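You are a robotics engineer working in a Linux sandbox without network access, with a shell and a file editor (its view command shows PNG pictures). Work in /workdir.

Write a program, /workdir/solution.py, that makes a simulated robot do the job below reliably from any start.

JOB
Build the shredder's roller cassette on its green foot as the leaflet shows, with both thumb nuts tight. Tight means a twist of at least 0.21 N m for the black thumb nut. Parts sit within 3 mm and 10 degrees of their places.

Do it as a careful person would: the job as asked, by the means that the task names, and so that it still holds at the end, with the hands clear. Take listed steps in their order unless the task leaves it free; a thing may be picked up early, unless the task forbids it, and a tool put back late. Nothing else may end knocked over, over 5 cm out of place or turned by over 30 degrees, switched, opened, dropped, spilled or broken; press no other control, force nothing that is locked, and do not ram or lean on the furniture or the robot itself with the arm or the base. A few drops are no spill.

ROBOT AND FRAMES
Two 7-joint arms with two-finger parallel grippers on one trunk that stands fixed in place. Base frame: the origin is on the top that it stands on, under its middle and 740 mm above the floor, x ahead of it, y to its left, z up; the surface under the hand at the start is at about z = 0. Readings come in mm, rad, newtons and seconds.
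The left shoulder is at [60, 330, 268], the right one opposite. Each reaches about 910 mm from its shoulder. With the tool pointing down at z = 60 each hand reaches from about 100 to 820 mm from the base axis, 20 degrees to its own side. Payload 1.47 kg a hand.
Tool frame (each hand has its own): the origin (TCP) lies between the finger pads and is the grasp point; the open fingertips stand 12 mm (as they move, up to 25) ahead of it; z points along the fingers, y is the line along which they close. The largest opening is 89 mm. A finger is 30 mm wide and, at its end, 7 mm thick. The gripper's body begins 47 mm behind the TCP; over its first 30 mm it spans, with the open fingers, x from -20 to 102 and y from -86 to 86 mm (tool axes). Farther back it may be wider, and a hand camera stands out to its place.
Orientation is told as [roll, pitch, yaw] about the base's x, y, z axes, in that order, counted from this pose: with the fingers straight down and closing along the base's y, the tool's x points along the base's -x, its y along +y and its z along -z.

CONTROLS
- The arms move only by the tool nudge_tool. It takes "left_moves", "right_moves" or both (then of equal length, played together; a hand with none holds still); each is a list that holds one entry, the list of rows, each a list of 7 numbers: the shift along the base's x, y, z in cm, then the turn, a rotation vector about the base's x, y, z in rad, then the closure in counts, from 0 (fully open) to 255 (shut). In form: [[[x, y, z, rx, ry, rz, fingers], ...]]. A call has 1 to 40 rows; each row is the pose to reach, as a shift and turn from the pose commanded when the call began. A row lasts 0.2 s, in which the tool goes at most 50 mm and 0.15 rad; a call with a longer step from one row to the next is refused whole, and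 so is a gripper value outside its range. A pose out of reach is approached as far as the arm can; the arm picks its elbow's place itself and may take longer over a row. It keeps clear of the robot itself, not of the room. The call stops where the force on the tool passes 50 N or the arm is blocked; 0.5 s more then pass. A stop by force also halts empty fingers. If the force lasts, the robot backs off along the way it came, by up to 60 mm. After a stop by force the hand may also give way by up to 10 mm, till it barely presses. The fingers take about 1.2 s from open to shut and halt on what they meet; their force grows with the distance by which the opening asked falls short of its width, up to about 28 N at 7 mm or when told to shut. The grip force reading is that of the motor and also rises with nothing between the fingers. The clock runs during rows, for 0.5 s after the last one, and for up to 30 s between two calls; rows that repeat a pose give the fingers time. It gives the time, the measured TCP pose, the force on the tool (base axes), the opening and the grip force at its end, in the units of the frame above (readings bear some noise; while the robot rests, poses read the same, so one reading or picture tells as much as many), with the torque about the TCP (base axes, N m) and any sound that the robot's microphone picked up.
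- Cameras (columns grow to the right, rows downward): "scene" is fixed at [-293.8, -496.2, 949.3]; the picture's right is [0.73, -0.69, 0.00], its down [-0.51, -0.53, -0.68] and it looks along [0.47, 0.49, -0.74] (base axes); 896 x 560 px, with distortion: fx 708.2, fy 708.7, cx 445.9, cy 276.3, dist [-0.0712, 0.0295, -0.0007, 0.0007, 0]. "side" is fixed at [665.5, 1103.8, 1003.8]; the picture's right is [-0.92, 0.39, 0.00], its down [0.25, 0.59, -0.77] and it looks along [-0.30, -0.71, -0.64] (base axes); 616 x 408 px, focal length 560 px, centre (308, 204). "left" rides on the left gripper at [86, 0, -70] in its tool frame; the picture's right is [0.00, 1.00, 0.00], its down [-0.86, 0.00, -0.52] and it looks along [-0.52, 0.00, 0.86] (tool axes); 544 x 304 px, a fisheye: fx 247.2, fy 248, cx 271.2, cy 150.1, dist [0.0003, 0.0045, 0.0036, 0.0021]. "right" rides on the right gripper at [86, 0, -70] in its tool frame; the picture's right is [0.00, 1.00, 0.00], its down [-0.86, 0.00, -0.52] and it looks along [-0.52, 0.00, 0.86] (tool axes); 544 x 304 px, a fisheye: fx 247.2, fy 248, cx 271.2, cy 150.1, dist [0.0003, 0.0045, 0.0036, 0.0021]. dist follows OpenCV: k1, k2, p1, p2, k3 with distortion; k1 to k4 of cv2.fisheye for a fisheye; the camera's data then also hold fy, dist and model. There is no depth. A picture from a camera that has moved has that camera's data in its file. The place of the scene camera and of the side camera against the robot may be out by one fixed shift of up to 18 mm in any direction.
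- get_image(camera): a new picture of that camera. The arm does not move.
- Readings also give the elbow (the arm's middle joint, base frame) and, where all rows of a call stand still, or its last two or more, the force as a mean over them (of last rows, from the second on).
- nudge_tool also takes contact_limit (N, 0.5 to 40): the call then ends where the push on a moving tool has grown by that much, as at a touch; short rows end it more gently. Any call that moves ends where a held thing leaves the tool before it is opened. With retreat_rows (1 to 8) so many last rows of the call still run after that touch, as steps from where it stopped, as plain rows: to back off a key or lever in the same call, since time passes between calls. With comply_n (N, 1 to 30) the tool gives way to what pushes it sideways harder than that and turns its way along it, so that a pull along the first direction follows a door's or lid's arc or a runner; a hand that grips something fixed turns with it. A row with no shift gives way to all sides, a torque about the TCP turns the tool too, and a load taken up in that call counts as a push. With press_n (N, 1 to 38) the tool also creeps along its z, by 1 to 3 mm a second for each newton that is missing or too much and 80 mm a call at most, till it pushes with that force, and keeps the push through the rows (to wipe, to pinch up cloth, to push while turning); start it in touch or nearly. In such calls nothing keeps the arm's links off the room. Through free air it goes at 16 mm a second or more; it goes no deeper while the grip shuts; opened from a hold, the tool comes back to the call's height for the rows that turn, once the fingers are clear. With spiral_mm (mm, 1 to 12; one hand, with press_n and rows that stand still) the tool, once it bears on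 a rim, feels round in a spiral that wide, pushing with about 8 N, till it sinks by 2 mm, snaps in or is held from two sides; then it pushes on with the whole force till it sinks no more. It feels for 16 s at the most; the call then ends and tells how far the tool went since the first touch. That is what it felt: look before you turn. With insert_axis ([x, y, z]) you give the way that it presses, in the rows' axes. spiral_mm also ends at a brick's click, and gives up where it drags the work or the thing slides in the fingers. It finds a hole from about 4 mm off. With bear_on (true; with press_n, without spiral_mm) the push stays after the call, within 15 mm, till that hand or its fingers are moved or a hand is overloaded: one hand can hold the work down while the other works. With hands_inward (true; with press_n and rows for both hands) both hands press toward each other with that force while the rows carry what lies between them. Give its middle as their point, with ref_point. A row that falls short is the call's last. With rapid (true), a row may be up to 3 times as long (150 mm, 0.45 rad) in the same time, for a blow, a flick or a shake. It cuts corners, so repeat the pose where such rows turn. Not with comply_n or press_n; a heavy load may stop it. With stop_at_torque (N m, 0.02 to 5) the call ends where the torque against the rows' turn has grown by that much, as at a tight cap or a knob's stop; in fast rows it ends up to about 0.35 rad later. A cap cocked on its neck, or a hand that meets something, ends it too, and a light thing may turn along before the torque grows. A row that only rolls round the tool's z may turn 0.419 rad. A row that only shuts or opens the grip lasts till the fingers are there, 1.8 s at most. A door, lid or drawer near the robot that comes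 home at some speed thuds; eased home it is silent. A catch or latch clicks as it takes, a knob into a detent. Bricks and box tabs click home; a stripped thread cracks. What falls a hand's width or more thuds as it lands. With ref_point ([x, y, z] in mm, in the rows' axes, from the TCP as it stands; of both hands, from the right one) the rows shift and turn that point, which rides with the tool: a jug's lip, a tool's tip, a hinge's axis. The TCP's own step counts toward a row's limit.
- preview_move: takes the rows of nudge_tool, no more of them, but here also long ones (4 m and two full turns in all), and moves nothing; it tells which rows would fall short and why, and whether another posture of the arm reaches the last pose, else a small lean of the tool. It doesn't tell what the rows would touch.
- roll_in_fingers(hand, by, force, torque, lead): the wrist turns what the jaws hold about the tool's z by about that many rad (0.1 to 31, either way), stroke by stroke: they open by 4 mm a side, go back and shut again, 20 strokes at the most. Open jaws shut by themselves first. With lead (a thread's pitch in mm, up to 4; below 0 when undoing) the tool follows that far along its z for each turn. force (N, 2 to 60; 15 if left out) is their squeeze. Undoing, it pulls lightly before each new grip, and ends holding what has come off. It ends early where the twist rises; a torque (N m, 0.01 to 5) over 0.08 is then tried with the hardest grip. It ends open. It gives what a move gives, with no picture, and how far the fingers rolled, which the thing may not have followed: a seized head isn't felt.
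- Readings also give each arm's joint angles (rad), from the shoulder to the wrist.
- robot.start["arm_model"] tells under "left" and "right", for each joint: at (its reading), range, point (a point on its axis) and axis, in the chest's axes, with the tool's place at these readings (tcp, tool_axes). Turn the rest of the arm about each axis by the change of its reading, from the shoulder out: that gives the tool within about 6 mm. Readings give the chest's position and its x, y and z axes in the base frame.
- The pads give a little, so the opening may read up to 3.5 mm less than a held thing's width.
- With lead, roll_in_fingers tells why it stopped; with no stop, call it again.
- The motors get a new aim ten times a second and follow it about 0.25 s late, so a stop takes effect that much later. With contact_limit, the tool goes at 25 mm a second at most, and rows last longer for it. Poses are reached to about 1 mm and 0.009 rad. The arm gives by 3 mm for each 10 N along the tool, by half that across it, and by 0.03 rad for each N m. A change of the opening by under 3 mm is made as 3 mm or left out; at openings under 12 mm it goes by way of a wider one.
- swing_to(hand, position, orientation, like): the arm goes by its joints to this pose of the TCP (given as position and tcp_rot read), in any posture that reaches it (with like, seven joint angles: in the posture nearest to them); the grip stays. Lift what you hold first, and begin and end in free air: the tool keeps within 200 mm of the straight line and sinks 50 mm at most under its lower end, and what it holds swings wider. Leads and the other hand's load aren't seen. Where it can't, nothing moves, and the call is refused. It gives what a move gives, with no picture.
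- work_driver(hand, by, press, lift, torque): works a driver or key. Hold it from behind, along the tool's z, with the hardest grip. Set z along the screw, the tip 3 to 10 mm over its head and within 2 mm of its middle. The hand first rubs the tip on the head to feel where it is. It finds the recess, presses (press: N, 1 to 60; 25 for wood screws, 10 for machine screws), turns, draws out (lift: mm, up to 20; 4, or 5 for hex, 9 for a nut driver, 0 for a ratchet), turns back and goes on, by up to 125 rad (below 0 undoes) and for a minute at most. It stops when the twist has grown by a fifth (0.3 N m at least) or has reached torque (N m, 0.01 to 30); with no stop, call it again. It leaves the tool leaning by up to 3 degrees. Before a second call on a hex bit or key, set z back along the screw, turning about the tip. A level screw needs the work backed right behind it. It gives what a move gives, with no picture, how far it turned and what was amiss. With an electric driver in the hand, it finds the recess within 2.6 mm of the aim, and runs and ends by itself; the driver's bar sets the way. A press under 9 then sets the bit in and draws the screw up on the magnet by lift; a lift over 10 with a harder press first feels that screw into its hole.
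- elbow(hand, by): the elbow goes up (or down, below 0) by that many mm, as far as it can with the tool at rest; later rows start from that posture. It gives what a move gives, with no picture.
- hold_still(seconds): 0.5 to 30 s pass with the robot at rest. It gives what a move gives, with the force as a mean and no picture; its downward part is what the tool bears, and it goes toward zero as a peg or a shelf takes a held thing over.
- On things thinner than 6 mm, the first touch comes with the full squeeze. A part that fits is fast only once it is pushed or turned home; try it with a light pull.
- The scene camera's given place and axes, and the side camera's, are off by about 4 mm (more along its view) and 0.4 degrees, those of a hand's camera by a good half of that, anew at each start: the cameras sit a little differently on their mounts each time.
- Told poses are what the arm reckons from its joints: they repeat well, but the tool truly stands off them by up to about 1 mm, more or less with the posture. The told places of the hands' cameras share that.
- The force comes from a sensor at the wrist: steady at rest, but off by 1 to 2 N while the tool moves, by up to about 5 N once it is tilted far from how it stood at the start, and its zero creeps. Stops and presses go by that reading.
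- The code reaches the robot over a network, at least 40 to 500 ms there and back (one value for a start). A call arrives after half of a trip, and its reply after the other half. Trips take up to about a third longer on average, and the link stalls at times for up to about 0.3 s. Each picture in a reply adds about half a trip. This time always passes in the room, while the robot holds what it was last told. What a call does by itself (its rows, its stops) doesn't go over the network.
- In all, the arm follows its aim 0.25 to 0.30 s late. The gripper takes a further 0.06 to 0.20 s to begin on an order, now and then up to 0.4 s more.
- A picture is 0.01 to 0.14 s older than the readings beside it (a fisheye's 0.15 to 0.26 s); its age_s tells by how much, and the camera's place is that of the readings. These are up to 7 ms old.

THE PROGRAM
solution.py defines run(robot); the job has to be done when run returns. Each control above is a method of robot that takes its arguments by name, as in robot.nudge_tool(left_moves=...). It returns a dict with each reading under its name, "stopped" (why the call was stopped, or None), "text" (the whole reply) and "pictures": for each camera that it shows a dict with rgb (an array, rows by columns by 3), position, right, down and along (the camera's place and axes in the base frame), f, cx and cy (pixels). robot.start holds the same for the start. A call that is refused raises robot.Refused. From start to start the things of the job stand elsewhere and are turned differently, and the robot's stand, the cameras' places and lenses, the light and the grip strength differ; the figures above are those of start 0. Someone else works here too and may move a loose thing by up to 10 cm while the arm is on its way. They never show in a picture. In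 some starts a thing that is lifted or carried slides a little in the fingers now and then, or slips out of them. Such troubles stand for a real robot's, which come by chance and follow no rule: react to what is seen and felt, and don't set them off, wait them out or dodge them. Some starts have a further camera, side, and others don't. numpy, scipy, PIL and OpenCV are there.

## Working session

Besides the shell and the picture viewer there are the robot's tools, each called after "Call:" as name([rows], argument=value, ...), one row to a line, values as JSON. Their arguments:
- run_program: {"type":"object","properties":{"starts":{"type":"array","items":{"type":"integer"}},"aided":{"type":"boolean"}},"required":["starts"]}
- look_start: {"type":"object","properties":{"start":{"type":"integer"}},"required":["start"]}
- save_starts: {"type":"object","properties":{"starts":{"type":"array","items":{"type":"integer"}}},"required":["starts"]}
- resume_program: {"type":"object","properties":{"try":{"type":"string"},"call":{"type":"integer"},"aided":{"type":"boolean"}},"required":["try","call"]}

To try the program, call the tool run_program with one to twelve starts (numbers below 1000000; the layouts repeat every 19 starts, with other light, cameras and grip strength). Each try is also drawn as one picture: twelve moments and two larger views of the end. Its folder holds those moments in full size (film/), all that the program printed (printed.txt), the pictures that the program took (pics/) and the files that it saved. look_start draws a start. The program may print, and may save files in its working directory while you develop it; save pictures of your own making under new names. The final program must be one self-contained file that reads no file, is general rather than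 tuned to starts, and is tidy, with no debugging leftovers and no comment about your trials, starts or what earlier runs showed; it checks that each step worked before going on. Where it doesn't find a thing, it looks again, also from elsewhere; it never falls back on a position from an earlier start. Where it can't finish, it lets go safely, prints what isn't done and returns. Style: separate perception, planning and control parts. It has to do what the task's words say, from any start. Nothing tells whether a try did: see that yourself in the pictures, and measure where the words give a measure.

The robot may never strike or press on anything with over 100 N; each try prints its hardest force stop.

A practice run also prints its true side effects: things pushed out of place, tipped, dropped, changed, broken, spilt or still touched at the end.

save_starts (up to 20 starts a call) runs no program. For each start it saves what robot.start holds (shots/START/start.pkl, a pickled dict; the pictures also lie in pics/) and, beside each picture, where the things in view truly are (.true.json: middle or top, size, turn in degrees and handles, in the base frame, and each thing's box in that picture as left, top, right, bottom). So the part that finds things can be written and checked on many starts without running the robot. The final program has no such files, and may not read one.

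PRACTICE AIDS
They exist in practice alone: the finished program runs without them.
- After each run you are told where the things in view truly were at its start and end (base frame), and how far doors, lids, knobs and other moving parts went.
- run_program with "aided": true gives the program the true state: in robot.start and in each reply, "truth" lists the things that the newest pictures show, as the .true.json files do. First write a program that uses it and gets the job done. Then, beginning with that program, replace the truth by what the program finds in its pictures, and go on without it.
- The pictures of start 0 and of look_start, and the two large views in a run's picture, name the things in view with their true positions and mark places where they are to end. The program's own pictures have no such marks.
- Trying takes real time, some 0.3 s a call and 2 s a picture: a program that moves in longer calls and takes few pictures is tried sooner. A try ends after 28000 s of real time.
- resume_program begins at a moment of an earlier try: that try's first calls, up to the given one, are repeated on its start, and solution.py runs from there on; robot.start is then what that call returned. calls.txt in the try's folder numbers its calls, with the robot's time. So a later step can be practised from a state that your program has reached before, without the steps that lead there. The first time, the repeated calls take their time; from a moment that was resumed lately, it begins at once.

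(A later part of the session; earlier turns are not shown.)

View /workdir/runs/065_start1014/film.png

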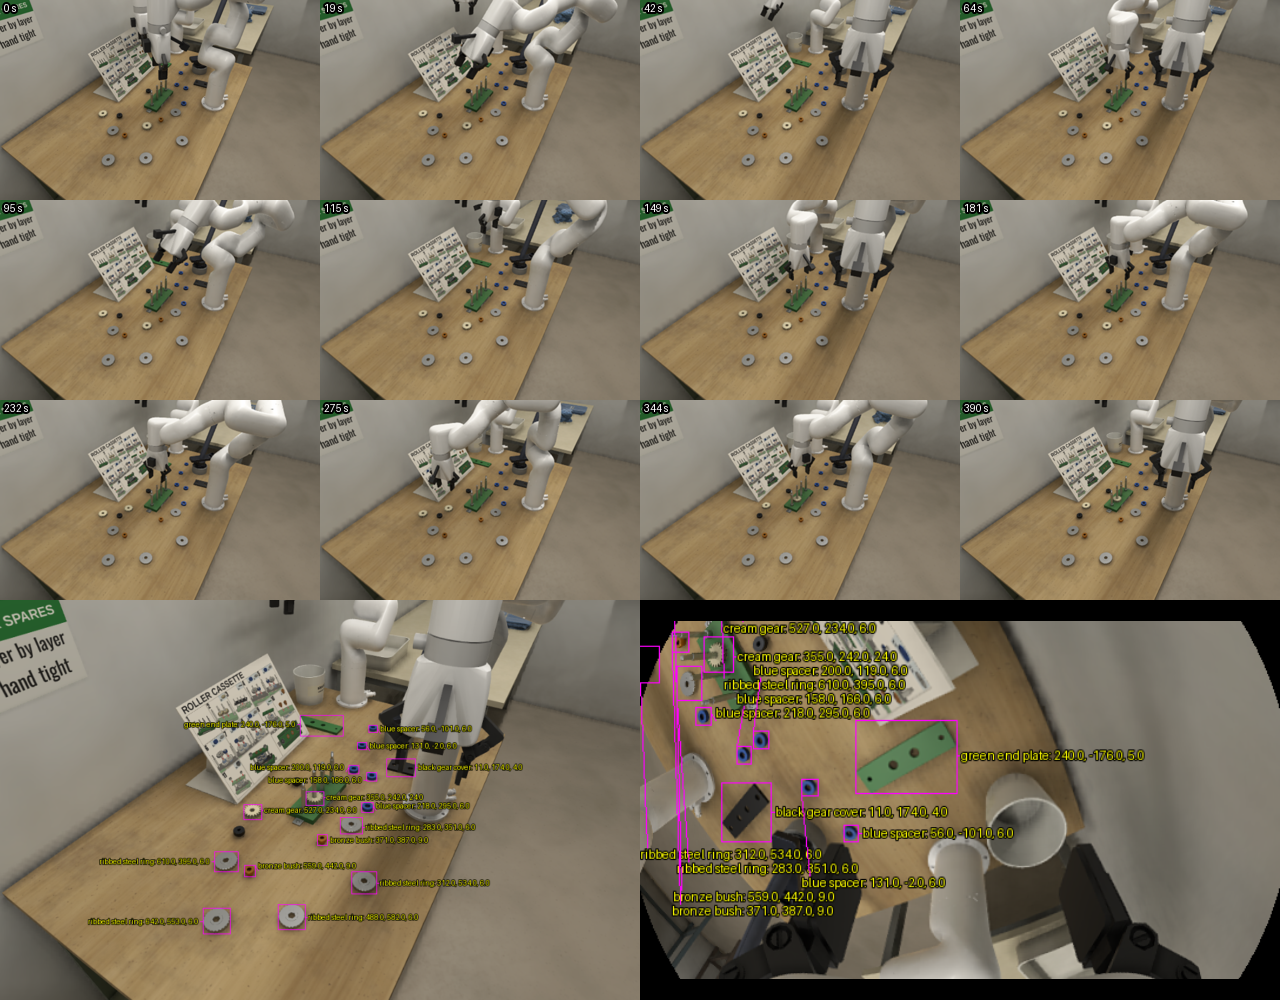

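```bash
cd /workdir; ls; wc -l src/*.py; cp -r src src_v10; cat src/5_control.py
```

```text
dev
pics
runs
shots
solution.py
src
src_v1
src_v2
src_v3
src_v4
src_v5
src_v6
src_v7
src_v8
src_v9
start0
tmp
  180 src/0_head.py
  143 src/1_picture.py
  170 src/2_fit.py
  350 src/3_find.py
  317 src/4_plan.py
  230 src/5_control.py
  559 src/6_job.py
 1949 total
# ================================================================== CONTROL

class Mishap(Exception):
    """A step did not work out; the job looks anew and tries again."""


class Link:
    """The robot, together with its newest readings."""

    def __init__(self, robot):
        self.robot = robot
        self.reading = robot.start

    def call(self, control, **arguments):
        """Moves the robot and tells why it stopped early, if it did."""
        try:
            self.reading = getattr(self.robot, control)(**arguments)
        except self.robot.Refused as refusal:
            raise Mishap(f"the robot refused a move ({refusal})") from refusal
        return self.reading["stopped"]


class Arm:
    """One arm with its gripper and its hand camera."""

    def __init__(self, link, side):
        self.link, self.side = link, side
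        self.sign = 1 if side == "left" else -1
        self.base = np.array(BASES[side])
        self.opening = FULL_OPENING
        self.mount = np.zeros(6)
        self.wood = None
        self.foot = None
        self.gauged = False
        self.load = None
        self.parked = False
        self.failed_grasps = []

    def read(self, name):
        return np.array(self.link.reading[f"{self.side}_{name}"], float)

    @property
    def pose(self):
        """The measured pose, with the yaw counted on through full turns as the wrist has them."""
        position, (_, tilt, yaw) = self.read("position"), self.read("tcp_rot")
        wrist = self.middle_yaw(position) + self.sign * self.read("joint angles")[[4, 6]].sum()
        return Pose(*position, wrist + wrap(yaw - wrist), tilt)

    @property
    def shape(self):
        """Points on the hand and its load, in the tool frame."""
        points = hand_points(round(max(self.opening, self.read("opening").item())))
        return np.vstack([points, self.load.shape]) if self.load else points

    @property
    def balls(self):
        """The middles of balls that cover the whole arm."""
        hand, elbow = from_tool(HAND_BALLS, self.pose), self.read("elbow")
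        return np.vstack([hand, np.linspace([*self.base, SHOULDER_Z], elbow, 6), np.linspace(elbow, hand[-1], 7)])

    @property
    def seat_yaw(self):
        """The yaw at which the fingers close across the row of pins."""
        return self.easier_yaw(self.foot[3] + np.pi / 2)

    @property
    def underside(self):
        return self.pose.z + self.load.rise

    def middle_yaw(self, point):
        """The yaw over this point with the wrist in the middle of its range."""
        return polar(self.base, point)[0] + self.sign * np.pi

    def easier_yaw(self, yaw):
        """Of this yaw and its opposite, the one that twists the wrist less over the foot."""
        middle = self.middle_yaw(self.foot)
        return middle + wrap(yaw - middle, np.pi)

    def wound(self, pose):
        """The same pose with its yaw counted within the wrist's range."""
        middle = self.middle_yaw(pose)
        return pose._replace(yaw=middle + wrap(pose.yaw - middle))

    def lookout(self, bearing, radius, z, tilt):
        """A pose around the arm's base with the camera on the outer side."""
        return Pose(*self.base + radius * heading(bearing), z, bearing + self.sign * np.pi, tilt)

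    def elbow_at(self, pose):
        """The spot over which the raised elbow stands with the hand at this pose."""
        wrist = backed(pose, WRIST_LENGTH)
        bearing, radius = polar(self.base, wrist)
        slope, span = polar((WRIST_OFFSET, SHOULDER_Z), (radius, wrist.z))
        slope += np.arccos(np.clip((UPPER_ARM ** 2 + span ** 2 - FOREARM ** 2) / (2 * UPPER_ARM * span), -1, 1))
        return self.base + UPPER_ARM * np.cos(slope) * heading(bearing)

    def crowding(self, pose):
        """How badly the hand or its wrist crowds the other arm's base at this pose."""
        gap = min(apart(self.base * (1, -1), point) for point in (pose, backed(pose, WRIST_LENGTH)))
        return max(0, 330 - gap) / 10

    def strain(self, pose):
        """How awkward a pose is for this arm; infinite where it is out of reach. A straight wrist may flip."""
        wrist = backed(pose, WRIST_LENGTH)
        twist, radius = abs(pose.yaw - self.middle_yaw(pose)), apart(self.base, wrist)
        if twist > deg(155) or not 215 < radius < 690:
            return np.inf
        stretch = max(0, 240 - radius) / 20 + max(0, radius - 560) / 30
        forearm_slant = radius / 1200 + wrist.z / 340 - 0.63
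        straightening = 12 * max(0, 0.2 + pose.tilt * np.cos(twist) - forearm_slant)
        failures = sum(2 + np.cos(pose.yaw - old.yaw) for old in self.failed_grasps
                       if apart(pose, old) < 20 and abs(pose.tilt - old.tilt) < 0.1)
        return (twist / 2) ** 4 / 2 + self.crowding(pose) + stretch + straightening + 2 * failures

    def reaches(self, seat):
        return self.strain(Pose(*seat_place(self.foot, seat)[:2], CARRY_Z, self.seat_yaw, 0)) < np.inf

    @contextmanager
    def attempt(self, pose):
        """Keeps a pose in mind as a failure unless the work at it runs through."""
        self.failed_grasps.append(pose)
        yield
        self.failed_grasps.pop()

    def picture(self, data):
        picture = Picture(data).remounted(self.mount)
        picture.hide_hand(self.pose, self.read("opening"))
        if self.wood is None:
            self.wood = picture.wood_tone()
        picture.sort_colours(self.wood)
        return picture

    def look(self):
        return self.picture(self.link.robot.get_image(camera=self.side)["pictures"][self.side])

    def rows(self, poses, origin=None):
        """The rows that lead through these poses, from the measured pose or from a given one."""
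        poses = np.array(poses)
        position, turn = self.read("position"), Rotation.from_euler("xyz", self.read("tcp_rot"))
        if origin is not None:
            position, turn = origin[:3], Rotation.from_euler("yz", origin[[4, 3]])
        turns = (Rotation.from_euler("yz", poses[:, [4, 3]]) * turn.inv()).as_rotvec()
        for before, after in zip(turns, turns[1:]):
            if before @ after < 0 and np.linalg.norm(before) > 2:
                after *= 1 - 2 * np.pi / np.linalg.norm(after)
        return self.with_fingers(np.c_[(poses[:, :3] - position) / 10, turns])

    def with_fingers(self, moves):
        closure = np.clip((FULL_OPENING - self.opening) / 0.349, 0, 255)
        return {f"{self.side}_moves": [[[*map(float, move), float(closure)] for move in moves]]}

    def can_follow(self, poses):
        sparse = np.array(poses)[::-(len(poses) // 20 + 1)][::-1]
        return "would fall short" not in self.link.robot.preview_move(**self.rows(sparse))["text"]

    def follow(self, poses, **guards):
        """Goes through the poses and tells why it stopped early, if it did."""
        self.parked = False
        for first in range(0, len(poses), 40):
            rows = self.rows(poses[first:first + 40], poses[first - 1] if first else None)
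            stopped = self.link.call("nudge_tool", **rows, **guards)
            if stopped:
                return stopped
        return None

    def travel(self, poses):
        """Goes through free air, and makes sure of having arrived."""
        stopped = self.follow(np.vstack([poses, poses[-1:]]))
        if not stopped and 6 < apart(self.pose, poses[-1], 3) < 30:
            stopped = self.follow(line(self.pose, poses[-1]))
        if stopped or apart(self.pose, poses[-1], 3) > 6 or abs(wrap(self.pose.yaw - poses[-1][3])) > 0.1:
            raise Mishap(f"the {self.side} hand did not get where it was sent ({stopped})")

    def unflip(self):
        """Swings a wrist that has flipped over back into its usual posture, high above the foot."""
        if abs(self.read("joint angles")[4]) > 2 and self.foot is not None:
            self.follow(line(self.pose, raised(self.pose, TALL)))
            bearing = polar(self.base, self.foot)[0]
            goal = self.lookout(bearing, 330, 400, 0.1)
            note("  UNFLIP", np.array(self.pose), self.read("joint angles"))  #D
            if self.pose.z > POST_TOP + 100:
                self.link.call("swing_to", hand=self.side, position=[*map(float, goal[:3])],
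                               orientation=[0, goal.tilt, float(wrap(goal.yaw))],
                               like=[-self.sign * float(bearing), *USUAL_JOINTS])

    def settle(self, goal):
        """Closes in on a pose near by until the readings agree with it."""
        for _ in range(4):
            if apart(self.pose, goal) < 0.6 and abs(self.pose.z - goal.z) < 1 and abs(self.pose.yaw - goal.yaw) < 0.012:
                return
            self.travel(line(self.pose, goal) if apart(self.pose, goal, 3) > 8 or abs(self.pose.yaw - goal.yaw) > 0.1
                        else np.array([goal]))

    def feel_to(self, goal, limit=TOUCH, slow_at=()):
        """Goes straight to a pose, slowest near the given heights; tells whether something stopped it."""
        start, length, gone = self.pose, apart(self.pose, goal, 3), [0]
        while gone[-1] < length:
            z = start.z + (goal.z - start.z) * gone[-1] / length
            gone.append(min(length, gone[-1] + (1.5 if any(-5 < z - level < 6 for level in slow_at) else 4)))
        poses = start + np.outer(gone[1:] + [length], np.subtract(goal, start) / max(length, 1e-6))
        stopped = self.follow(poses, contact_limit=limit)
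        if stopped and self.load and not self.holds(self.load.kind):
            raise Mishap(f"the {self.load.kind.name} left the fingers")
        return stopped is not None

    def fingers(self, opening):
        self.opening = opening
        self.link.call("nudge_tool", **self.with_fingers([np.zeros(6)]))

    def holds(self, kind):
        return abs(self.read("opening") - kind.width + 1) < 4

    def let_go(self, spare):
        self.load = None
        self.fingers(min(FULL_OPENING, self.read("opening") + spare))

    def feel_for_hole(self):
        """Lets the load, which bears on its pin, feel round in a spiral until it sinks."""
        self.link.call("nudge_tool", **self.with_fingers([np.zeros(6)] * 2), press_n=5, spiral_mm=4)
        note("  spiral", self.underside, self.read("contact_force"))  #D

    def twist(self, angle, step, **guards):
        """Turns the hand clockwise about the upright; tells whether the torque stopped it."""
        angles = np.linspace(0, angle, int(np.ceil(abs(angle) / step)) + 1)[1:]
        rows = self.with_fingers([(0, 0, 0, 0, 0, -turn) for turn in angles])
        stopped = self.link.call("nudge_tool", **rows, **guards)
        if stopped and "torque" not in stopped:
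            raise Mishap(stopped)
        return stopped is not None
```

```bash
cd /workdir; sed -n 1,420p src/6_job.py
```

```text
# ================================================================== THE JOB

class Job:
    """Looks over the bench, then brings one part after the other to its seat."""

    def __init__(self, robot):
        self.link = Link(robot)
        self.arms = [Arm(self.link, side) for side in BASES]
        self.active = self.arms[0]
        self.bench = Bench()
        scene = Picture(robot.start["pictures"]["scene"])
        scene.sort_colours(scene.wood_tone())
        self.bench.note_wood(scene, doubt=30)
        for arm in self.arms:
            self.bench.note_wood(arm.picture(robot.start["pictures"][arm.side]))

    # ---------------------------------------------------------------- getting about

    def other(self, arm):
        return self.arms[arm is self.arms[0]]

    def fitters(self, seat):
        """The arms that can work on this seat, the active one first."""
        gauged = [arm for arm in (self.active, self.other(self.active)) if arm.gauged]
        return [arm for arm in gauged if arm.reaches(seat)] or gauged

    def can_go(self, arm, way):
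        return keeps_apart(way, self.other(arm)) and arm.can_follow(way)

    def go(self, arm, goal):
        way = route(Room(self.bench), arm, goal)
        if not keeps_apart(way, self.other(arm)):
            raise Mishap(f"the other arm is in the way of the {arm.side} hand")
        arm.travel(way)

    def descend(self, arm, goal):
        """Goes above a pose and feels its way down to it."""
        self.go(arm, raised(goal, CARRY_Z))
        if arm.feel_to(goal):
            raise Mishap(f"the {arm.side} hand met something on its way down")

    def rise(self, arm):
        """Takes an empty hand up into free air by the first way that it can go."""
        way = next(filter(arm.can_follow, ways_up(Room(self.bench), arm)), None)
        if way is None:
            raise Mishap(f"the {arm.side} hand finds no way up")
        note("  rise", np.array(arm.pose), way[-1])  #D
        arm.travel(way)

    def raise_elbow(self, arm):
        """Brings an elbow that has drifted sideways back up, unless that takes it nearer to a wall."""
        now, up = arm.read("elbow")[:2], arm.elbow_at(arm.pose)
        if apart(now, up) > 80 and arm.pose.z > CARRY_Z - 10:
            room = Room(self.bench)
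            if room.elbow_gap(up) > min(30, room.elbow_gap(now)):
                self.link.call("elbow", hand=arm.side, by=300)
                note("  elbow", arm.side, apart(now, up), apart(arm.read("elbow"), up))  #D

    def try_going(self, arm, goal, margin=30):
        """Goes to a pose high above the bench unless that is out of reach or near a wall; tells which."""
        room = Room(self.bench)
        way = route(room, arm, goal)
        high = way[way[:, 2] > goal.z - 15]
        gap = min(room.clearance(high[len(high) // 3:], arm.shape), room.elbow_gap(arm.elbow_at(goal)))
        if gap < margin or not self.can_go(arm, way):
            return False
        arm.travel(way)
        self.raise_elbow(arm)
        return True

    def carry(self, arm, ways):
        """Follows the first of these ways that the arm can; tells whether there was one."""
        for way in ways:
            if self.can_go(arm, way):
                arm.travel(way)
                return True
        arm.failed_grasps.append(arm.pose)
        return False

    def park(self, arm):
        """Moves a hand as far to its own side as the room allows."""
        for bearing, radius in product(deg(np.arange(55, -45, -12)), (380, 290)):
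            arm.parked = arm.parked or self.try_going(arm, arm.lookout(arm.sign * bearing, radius, 400, 0.1))
        note("  parked", arm.side, arm.parked, np.array(arm.pose[:2]))  #D

    def hand_over_to(self, arm):
        """Makes this arm the one at work, with the other one out of its way."""
        self.active.unflip()
        self.raise_elbow(self.active)
        if not self.other(arm).parked:
            self.active = self.other(arm)
            self.park(self.active)
        self.active = arm

    # ---------------------------------------------------------------- looking

    def look(self, arm):
        picture = arm.look()
        self.bench.note_wood(picture)
        self.bench.note_parts(picture)
        return picture

    def survey(self, arm, radius):
        """Pictures of the bench from around this arm's base, outward first and then inward."""
        for bearing, tilt in [*product((-20, 15, 50), [0.65]), *product((50, 15, -20, -55), [0.1]), (-55, 0.65)]:
            self.hand_over_to(arm)
            if self.try_going(arm, arm.lookout(arm.sign * deg(bearing), radius, 345, tilt)):
                yield self.look(arm)

    def nearest_arm(self, spot):
        """The arm that gets to a spot most easily, with the other one out of its way."""
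        arm = min(self.arms, key=lambda arm: abs(apart(arm.base, spot) - 380) - 100 * (arm is self.active))
        self.hand_over_to(arm)
        return arm

    def look_around(self, spot):
        """Pictures that look down on a spot from both sides of it."""
        arm = self.nearest_arm(spot)
        bearing, radius = polar(arm.base, spot)
        for side in (-1, 1):
            for aside, z, nearer in product((0.15, 0.5, 0.85), (260, 345), (0, 70, 140)):
                goal = arm.lookout(bearing + side * aside, np.clip(radius, 290, 560) - nearer, z, 0.1)
                if self.try_going(arm, goal):
                    yield self.look(arm)
                    break

    def circle(self, arm, spot):
        """Close pictures of a spot with the wrist at several yaws."""
        bearing, radius = polar(arm.base, spot)
        bearing = np.clip(bearing, -1.4, 1.4)
        above = arm.base + np.clip(radius, 220, 660) * heading(bearing)
        return [arm.look() for twist in deg([60, 130, 200, 270])
                if self.try_going(arm, Pose(*above, CARRY_Z + 10, bearing + arm.sign * twist, 0), margin=10)]

    def examine(self, kind, spots):
        """Looks closely at one spot after the other until one shows a stray part; tells whether one did."""
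        for spot in spots[:4]:
            pictures = self.circle(self.nearest_arm(spot), spot)
            if len(pictures) > 1 and self.bench.note_stray(pictures, kind, spot):
                note("  STRAY", kind.name, self.bench.loose[-1].place)  #D
                return True
        return False

    def track_down(self, kind, spot):
        """Finds a part that was missed, lost or let go near a spot, however it lies now."""
        spots = self.bench.suspects(list(self.look_around(spot)), kind)
        spots += [self.bench.foot] if apart(spot, self.bench.foot) < 220 else []
        self.examine(kind, sorted(spots, key=lambda near: apart(near, spot) + 150 * (near is self.bench.foot)))

    def gauge(self, arm):
        """Measures the foot, and this hand's camera against it, if the arm gets there; gives the pictures."""
        self.hand_over_to(arm)
        pictures = self.circle(arm, self.bench.foot) if apart(arm.base, self.bench.foot) < REACH else []
        if len(pictures) < 3:
            note("nogauge", arm.side, len(pictures))  #D
            return []
        foot, mount, agreement = calibrate(pictures, self.bench.foot)
        note("gauge", arm.side, foot[:2], np.degrees(foot[3]), mount, agreement, len(pictures))  #D
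        if agreement < 0.6:
            return []
        arm.foot, arm.mount, arm.gauged = foot, mount, True
        self.bench.note_foot(foot)
        pictures = [picture.remounted(mount) for picture in pictures]
        for picture in pictures:
            self.bench.note_wood(picture)
            self.bench.note_parts(picture)
        return pictures

    def measure_foot(self, guess):
        """Gives each arm the foot's place as that arm sees it. The label tells which way the foot faces."""
        self.bench.note_foot(guess)
        pictures = [picture for arm in reversed(self.arms) for picture in self.gauge(arm)]
        if not pictures:
            raise Mishap("the foot could not be measured")
        front, back = (label_showing(pictures, self.bench.foot + turn * YAW) for turn in (0, np.pi))
        note("label", front, back)  #D
        for arm in self.arms:
            arm.foot = (arm.foot if arm.gauged else self.bench.foot) + np.pi * YAW * (back > front + 0.25)
        self.bench.foot = self.active.foot

    def get_to_know(self):
        """Surveys the bench with both arms, anew from other places until the foot is found and measured."""
        for radius in (400, 320, 480):
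            try:
                sightings = [find_foot(picture) for arm in self.arms for picture in self.survey(arm, radius)]
                feet = [foot for foot in sightings if foot is not None]
                if not feet:
                    raise Mishap("the foot is not in sight")
                return self.measure_foot(min(feet, key=lambda foot: sum(apart(foot, other) for other in feet)))
            except Mishap as mishap:
                print(f"Looking again, as {mishap}.")
        raise Mishap("the foot was not found")

    def confirm(self, kind):
        """Examines parts that were seen in passing, or else takes them as seen; tells whether there are any."""
        glimpsed = [part for part in self.bench.parts(kind, certain=False) if part.sightings > 1]
        if not self.examine(kind, [part.place for part in glimpsed]):
            for part in glimpsed:
                note("  TRUST", kind.name, part.place, part.sightings)  #D
                part.certain = True
        return bool(glimpsed)

    def search_for(self, kind):
        """Looks over the bench again, each time from other places, until one more such part shows."""
        if self.confirm(kind):
            return
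        for radius, arm in product((380, 290, 490), (self.active, self.other(self.active))):
            pictures = list(self.survey(arm, radius))
            if self.confirm(kind) or self.examine(kind, self.bench.suspects(pictures, kind)):
                return
        self.examine(kind, [self.bench.foot])

    # ---------------------------------------------------------------- taking a part

    def best_choice(self, kind, fitters):
        """A part of this kind and a grasp for it that its arm can really get to, or None. Strays come first."""
        rooms = [(part, Room(self.bench, without=part)) for part in self.bench.parts(kind)]
        for _ in range(12):
            failed = [pose for arm in self.arms for pose in arm.failed_grasps]
            options = [(grasp.cost + 1.5 * (arm is not self.active) + 8 * (arm not in fitters)
                        + (40 if part.flat else 20 * sum(apart(pose, part.place) < 40 for pose in failed)), part, grasp)
                       for (part, room), arm in product(rooms, self.arms) if (grasp := best_grasp(room, arm, part))]
            if not options:
                break
            _, part, grasp = min(options, key=lambda option: option[0])
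            self.hand_over_to(grasp.arm)
            if self.can_go(grasp.arm, [*route(Room(self.bench), grasp.arm, backed(grasp.pose, HOVER)), grasp.pose]):
                return part, grasp
            grasp.arm.failed_grasps.append(grasp.pose)
            note("  unreachable", grasp.arm.side, np.array(grasp.pose))  #D
        return None

    def choose(self, kind, fitters):
        """The best choice; failing that, after a search; and last, feeling a little way into unseen space."""
        choice = self.best_choice(kind, fitters)
        if choice is None:
            self.search_for(kind)
            choice = self.best_choice(kind, fitters)
        for margin in (25, 40, 55, 70):
            if choice is None:
                note("  margin", margin)  #D
                for part in self.bench.parts(kind):
                    self.bench.note_low(kind, part.place, margin)
                choice = self.best_choice(kind, fitters)
        if choice is None:
            raise Mishap(f"no {kind.name} is in sight and in reach")
        return choice

    def close_in(self, part, grasp):
        """Goes above a part and measures it there; gives the part and the grasp as they are now."""
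        arm, kind = grasp.arm, part.kind
        arm.opening = grasp.opening
        for _ in range(3):
            self.descend(arm, backed(grasp.pose, HOVER))
            if not part.flat:
                return part, grasp
            picture = self.look(arm)
            seen = [near for near in self.bench.parts(kind) if near.flat and apart(near.place, part.place) < 14]
            place = fit_on_bench(picture, kind, seen[0].place)[0] if seen else None
            if place is None:
                raise Mishap(f"the {kind.name} is no longer where it was")
            part, aimed = seen[0], grasp.pose
            part.place = place
            grasp = best_grasp(Room(self.bench, without=part), arm, part, like=aimed)
            if grasp is None:
                raise Mishap(f"there is no room around the {kind.name}")
            note("  closer", place, np.array(grasp.pose), grasp.opening, grasp.cost)  #D
            if apart(grasp.pose, aimed) < 12 and abs(grasp.pose.yaw - aimed.yaw) < 0.4:
                return part, grasp
        raise Mishap(f"the {kind.name} could not be measured")

    def grip(self, grasp, kind, place):
        """Comes down on a part and grips it."""
        arm = grasp.arm
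        arm.opening = grasp.opening
        arm.travel(line(arm.pose, backed(grasp.pose, 35)))
        arm.settle(backed(grasp.pose, 35))
        arm.feel_to(grasp.pose)
        if arm.pose.z > grasp.pose.z + 2.5:
            raise Mishap(f"the fingers did not get down to the {kind.name}")
        arm.fingers(kind.width - 10)
        note("  grip", arm.read("opening"), arm.read("gripper_force"), np.subtract(arm.pose, grasp.pose))  #D
        if not arm.holds(kind):
            raise Mishap(f"the fingers missed the {kind.name}")
        arm.load = Load(kind, arm.pose, place)
        arm.load.aside = 0

    def set_down(self, arm, taker):
        """Puts the load on a free stretch of the bench, or else right below; gives the part as it should lie there."""
        self.carry(arm, ways_to_bench(Room(self.bench), arm, taker))
        arm.feel_to(arm.pose._replace(z=-arm.load.rise - 3), 4)
        part = Part(arm.load.kind, arm.load.place(arm.pose) * (1, 1, 0, 1, 0, 0), 300, 2)
        self.bench.loose.append(part)
        arm.let_go(12)
        self.rise(arm)
        return part

    def take(self, kind, fitters):
        """Gets a part squarely into a fitter's hand, by way of a free spot if it lies awkwardly or out of reach."""
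        for _ in range(6):
            part, grasp = self.choose(kind, fitters)
            arm = grasp.arm
            try:
                part, grasp = self.close_in(part, grasp)
                self.grip(grasp, kind, part.place)
            except Mishap:
                arm.failed_grasps.append(grasp.pose)
                self.bench.doubt(kind, part.place)
                raise
            self.bench.loose.remove(part)
            taker = arm if arm in fitters else fitters[0]
            if grasp.down_at is None and taker is arm:
                return arm
            if part.flat:
                note("  relay", arm.side, taker.side)  #D
                self.set_down(arm, taker).certain = True
            else:
                note("  righting", np.array(grasp.pose), grasp.down_at, grasp.cost)  #D
                arm.load.carry_at(grasp.down_at)
                self.track_down(kind, self.set_down(arm, taker).place)
        raise Mishap(f"the {kind.name} could not be taken squarely")

    # ---------------------------------------------------------------- seating a part

    def measure_load(self, arm):
        """Measures where the load sits in the fingers; gives the height of its underside."""
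        kind, pose = arm.load.kind, arm.pose
        place = fit_in_hand(arm.look(), kind, arm.load.place(pose), pose.yaw) if arm.holds(kind) else None
        if place is None:
            raise Mishap(f"the {kind.name} is no longer in the hand as it was")
        arm.load = Load(kind, pose, place)
        return place[2]

    def thread_on(self, arm, seat):
        """Carries the load to its pins and threads it on."""
        top = POST_TOP if seat.kind.length or seat.kind is NUT else SHAFT_TOP
        if not self.carry(arm, ways_to_pins(Room(self.bench), arm, pose_over(arm, seat, POST_TOP + 12))):
            raise Mishap(f"there is no way for the {seat.kind.name}")
        for _ in range(3):
            self.measure_load(arm)
            arm.settle(pose_over(arm, seat, POST_TOP + 5))
            if not arm.feel_to(pose_over(arm, seat, top - 9), TOUCH / 2, slow_at=[top - arm.load.rise]):
                return
            note("  at top", arm.underside)  #D
            if arm.underside > top - 5:
                arm.feel_for_hole()
            if arm.underside < top - 16 or arm.underside < top - 4 and self.measure_load(arm) < top - 4:
                return
            arm.travel(line(arm.pose, pose_over(arm, seat, POST_TOP + 12)))
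        raise Mishap(f"the {seat.kind.name} does not go onto its pins")

    def lead_down(self, arm, seat):
        """Takes the load down its pins as far as the hand can go. The cover would jam if let go early."""
        goal = arm.pose._replace(z=max(seat.z + 1 - arm.load.rise, LOWEST_OVER_PINS))
        if arm.pose.z > goal.z and arm.feel_to(goal, slow_at=[HEXAGON_TOP - arm.load.rise]) and seat.kind is COVER:
            arm.feel_for_hole()
        note("  lowered", arm.underside, np.subtract(arm.pose, goal))  #D

    def inspect(self, seat):
        """The place of a part in this seat or above it, or None. Unless it plainly sits there, more views decide."""
        arm = self.fitters(seat)[0]
        self.hand_over_to(arm)
        home = seat_place(arm.foot, seat)
        yaw = arm.easier_yaw(arm.foot[3]) if seat.kind.length else arm.seat_yaw
        self.go(arm, Pose(*home[:2], CARRY_Z + 10, yaw, 0))
        pictures = [self.look(arm)]
        place, agreement = fit_on_pins(pictures, arm.foot, seat)
        if agreement < PLAIN or place[2] > seat.z + SEATED:
            place, agreement = fit_on_pins(pictures + self.circle(arm, home), arm.foot, seat)
        return place if agreement > 0.5 else None

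    def grip_on_pins(self, arm, seat, place):
        pose = grasp_pose(seat.kind, place, arm.seat_yaw)
        self.grip(Grasp(arm, pose, round(seat.kind.width + 12), None, 0), seat.kind, place)

    def touch(self, poses_for, opening, limit, part=None):
        """Brings the fingertips of either hand down on the work at one of several poses; gives that arm."""
        room = Room(self.bench, without=part)
        options = [(arm.strain(pose) + 1.5 * (arm is not self.active), arm, pose) for arm in self.arms
                   for pose in poses_for(arm) if room.clearance([pose], hand_points(opening)) > 0]
        for _, arm, pose in sorted(options, key=lambda option: option[0]):
            self.hand_over_to(arm)
            above = pose._replace(z=pose.z + 28)
            if self.can_go(arm, [*route(room, arm, above), pose]):
                arm.opening = opening
                with arm.attempt(pose):
                    self.go(arm, above)
                    arm.settle(above)
                    arm.feel_to(pose, limit)
                note("  touched", arm.side, np.array(pose), np.subtract(arm.pose, pose), arm.read("contact_force"))  #D
                return arm
        raise Mishap("the part that hangs on the pins cannot be reached")

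    def graze(self, part, side):
        """Turns a round part on its shaft, as far as its play goes, by a light push on its rim; gives the arm."""
        arm = self.touch(partial(grazing_poses, part=part, side=side), 0, TOUCH, part)
        inward = np.r_[arm.foot[:2] - part.place[:2], 0, 0, 0] / SHAFT_Y
        start = arm.pose  #D
        arm.feel_to(Pose(*arm.pose + 19 * inward), TOUCH, slow_at=[arm.pose.z])
        note("  grazed", apart(arm.pose, start), arm.read("contact_force"))  #D
        arm.travel(line(arm.pose, arm.pose - 2 * inward))
        return arm

    def help_down(self, seat, place, turn):
        """Helps a part that hangs above its seat.

        A bar has jammed askew and is pressed level. A round part is gripped and turned or felt into
        place; too far down for that, it is grazed. A gear on its mate's teeth drops as the mate turns.
        """
        arm = self.active
        if seat.kind.length:
            arm = self.touch(partial(pressing_poses, seat=seat, place=place), ASTRIDE, 2 * TOUCH)
        elif grasp_pose(seat.kind, place, 0).z < LOWEST_OVER_PINS:
            mate = self.bench.built.get(leaflet()[0]) if seat.kind is GEAR else None
            on_mate = mate is not None and abs(place[2] - seat.z - GEAR.height) < SEATED
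            arm = self.graze(mate if on_mate else Part(seat.kind, place), turn)
        else:
            self.grip_on_pins(arm, seat, place)
            return arm.twist(turn, 0.05) if seat.kind.hexagon else arm.feel_for_hole()
        arm.travel(line(arm.pose, raised(arm.pose, CARRY_Z)))
```

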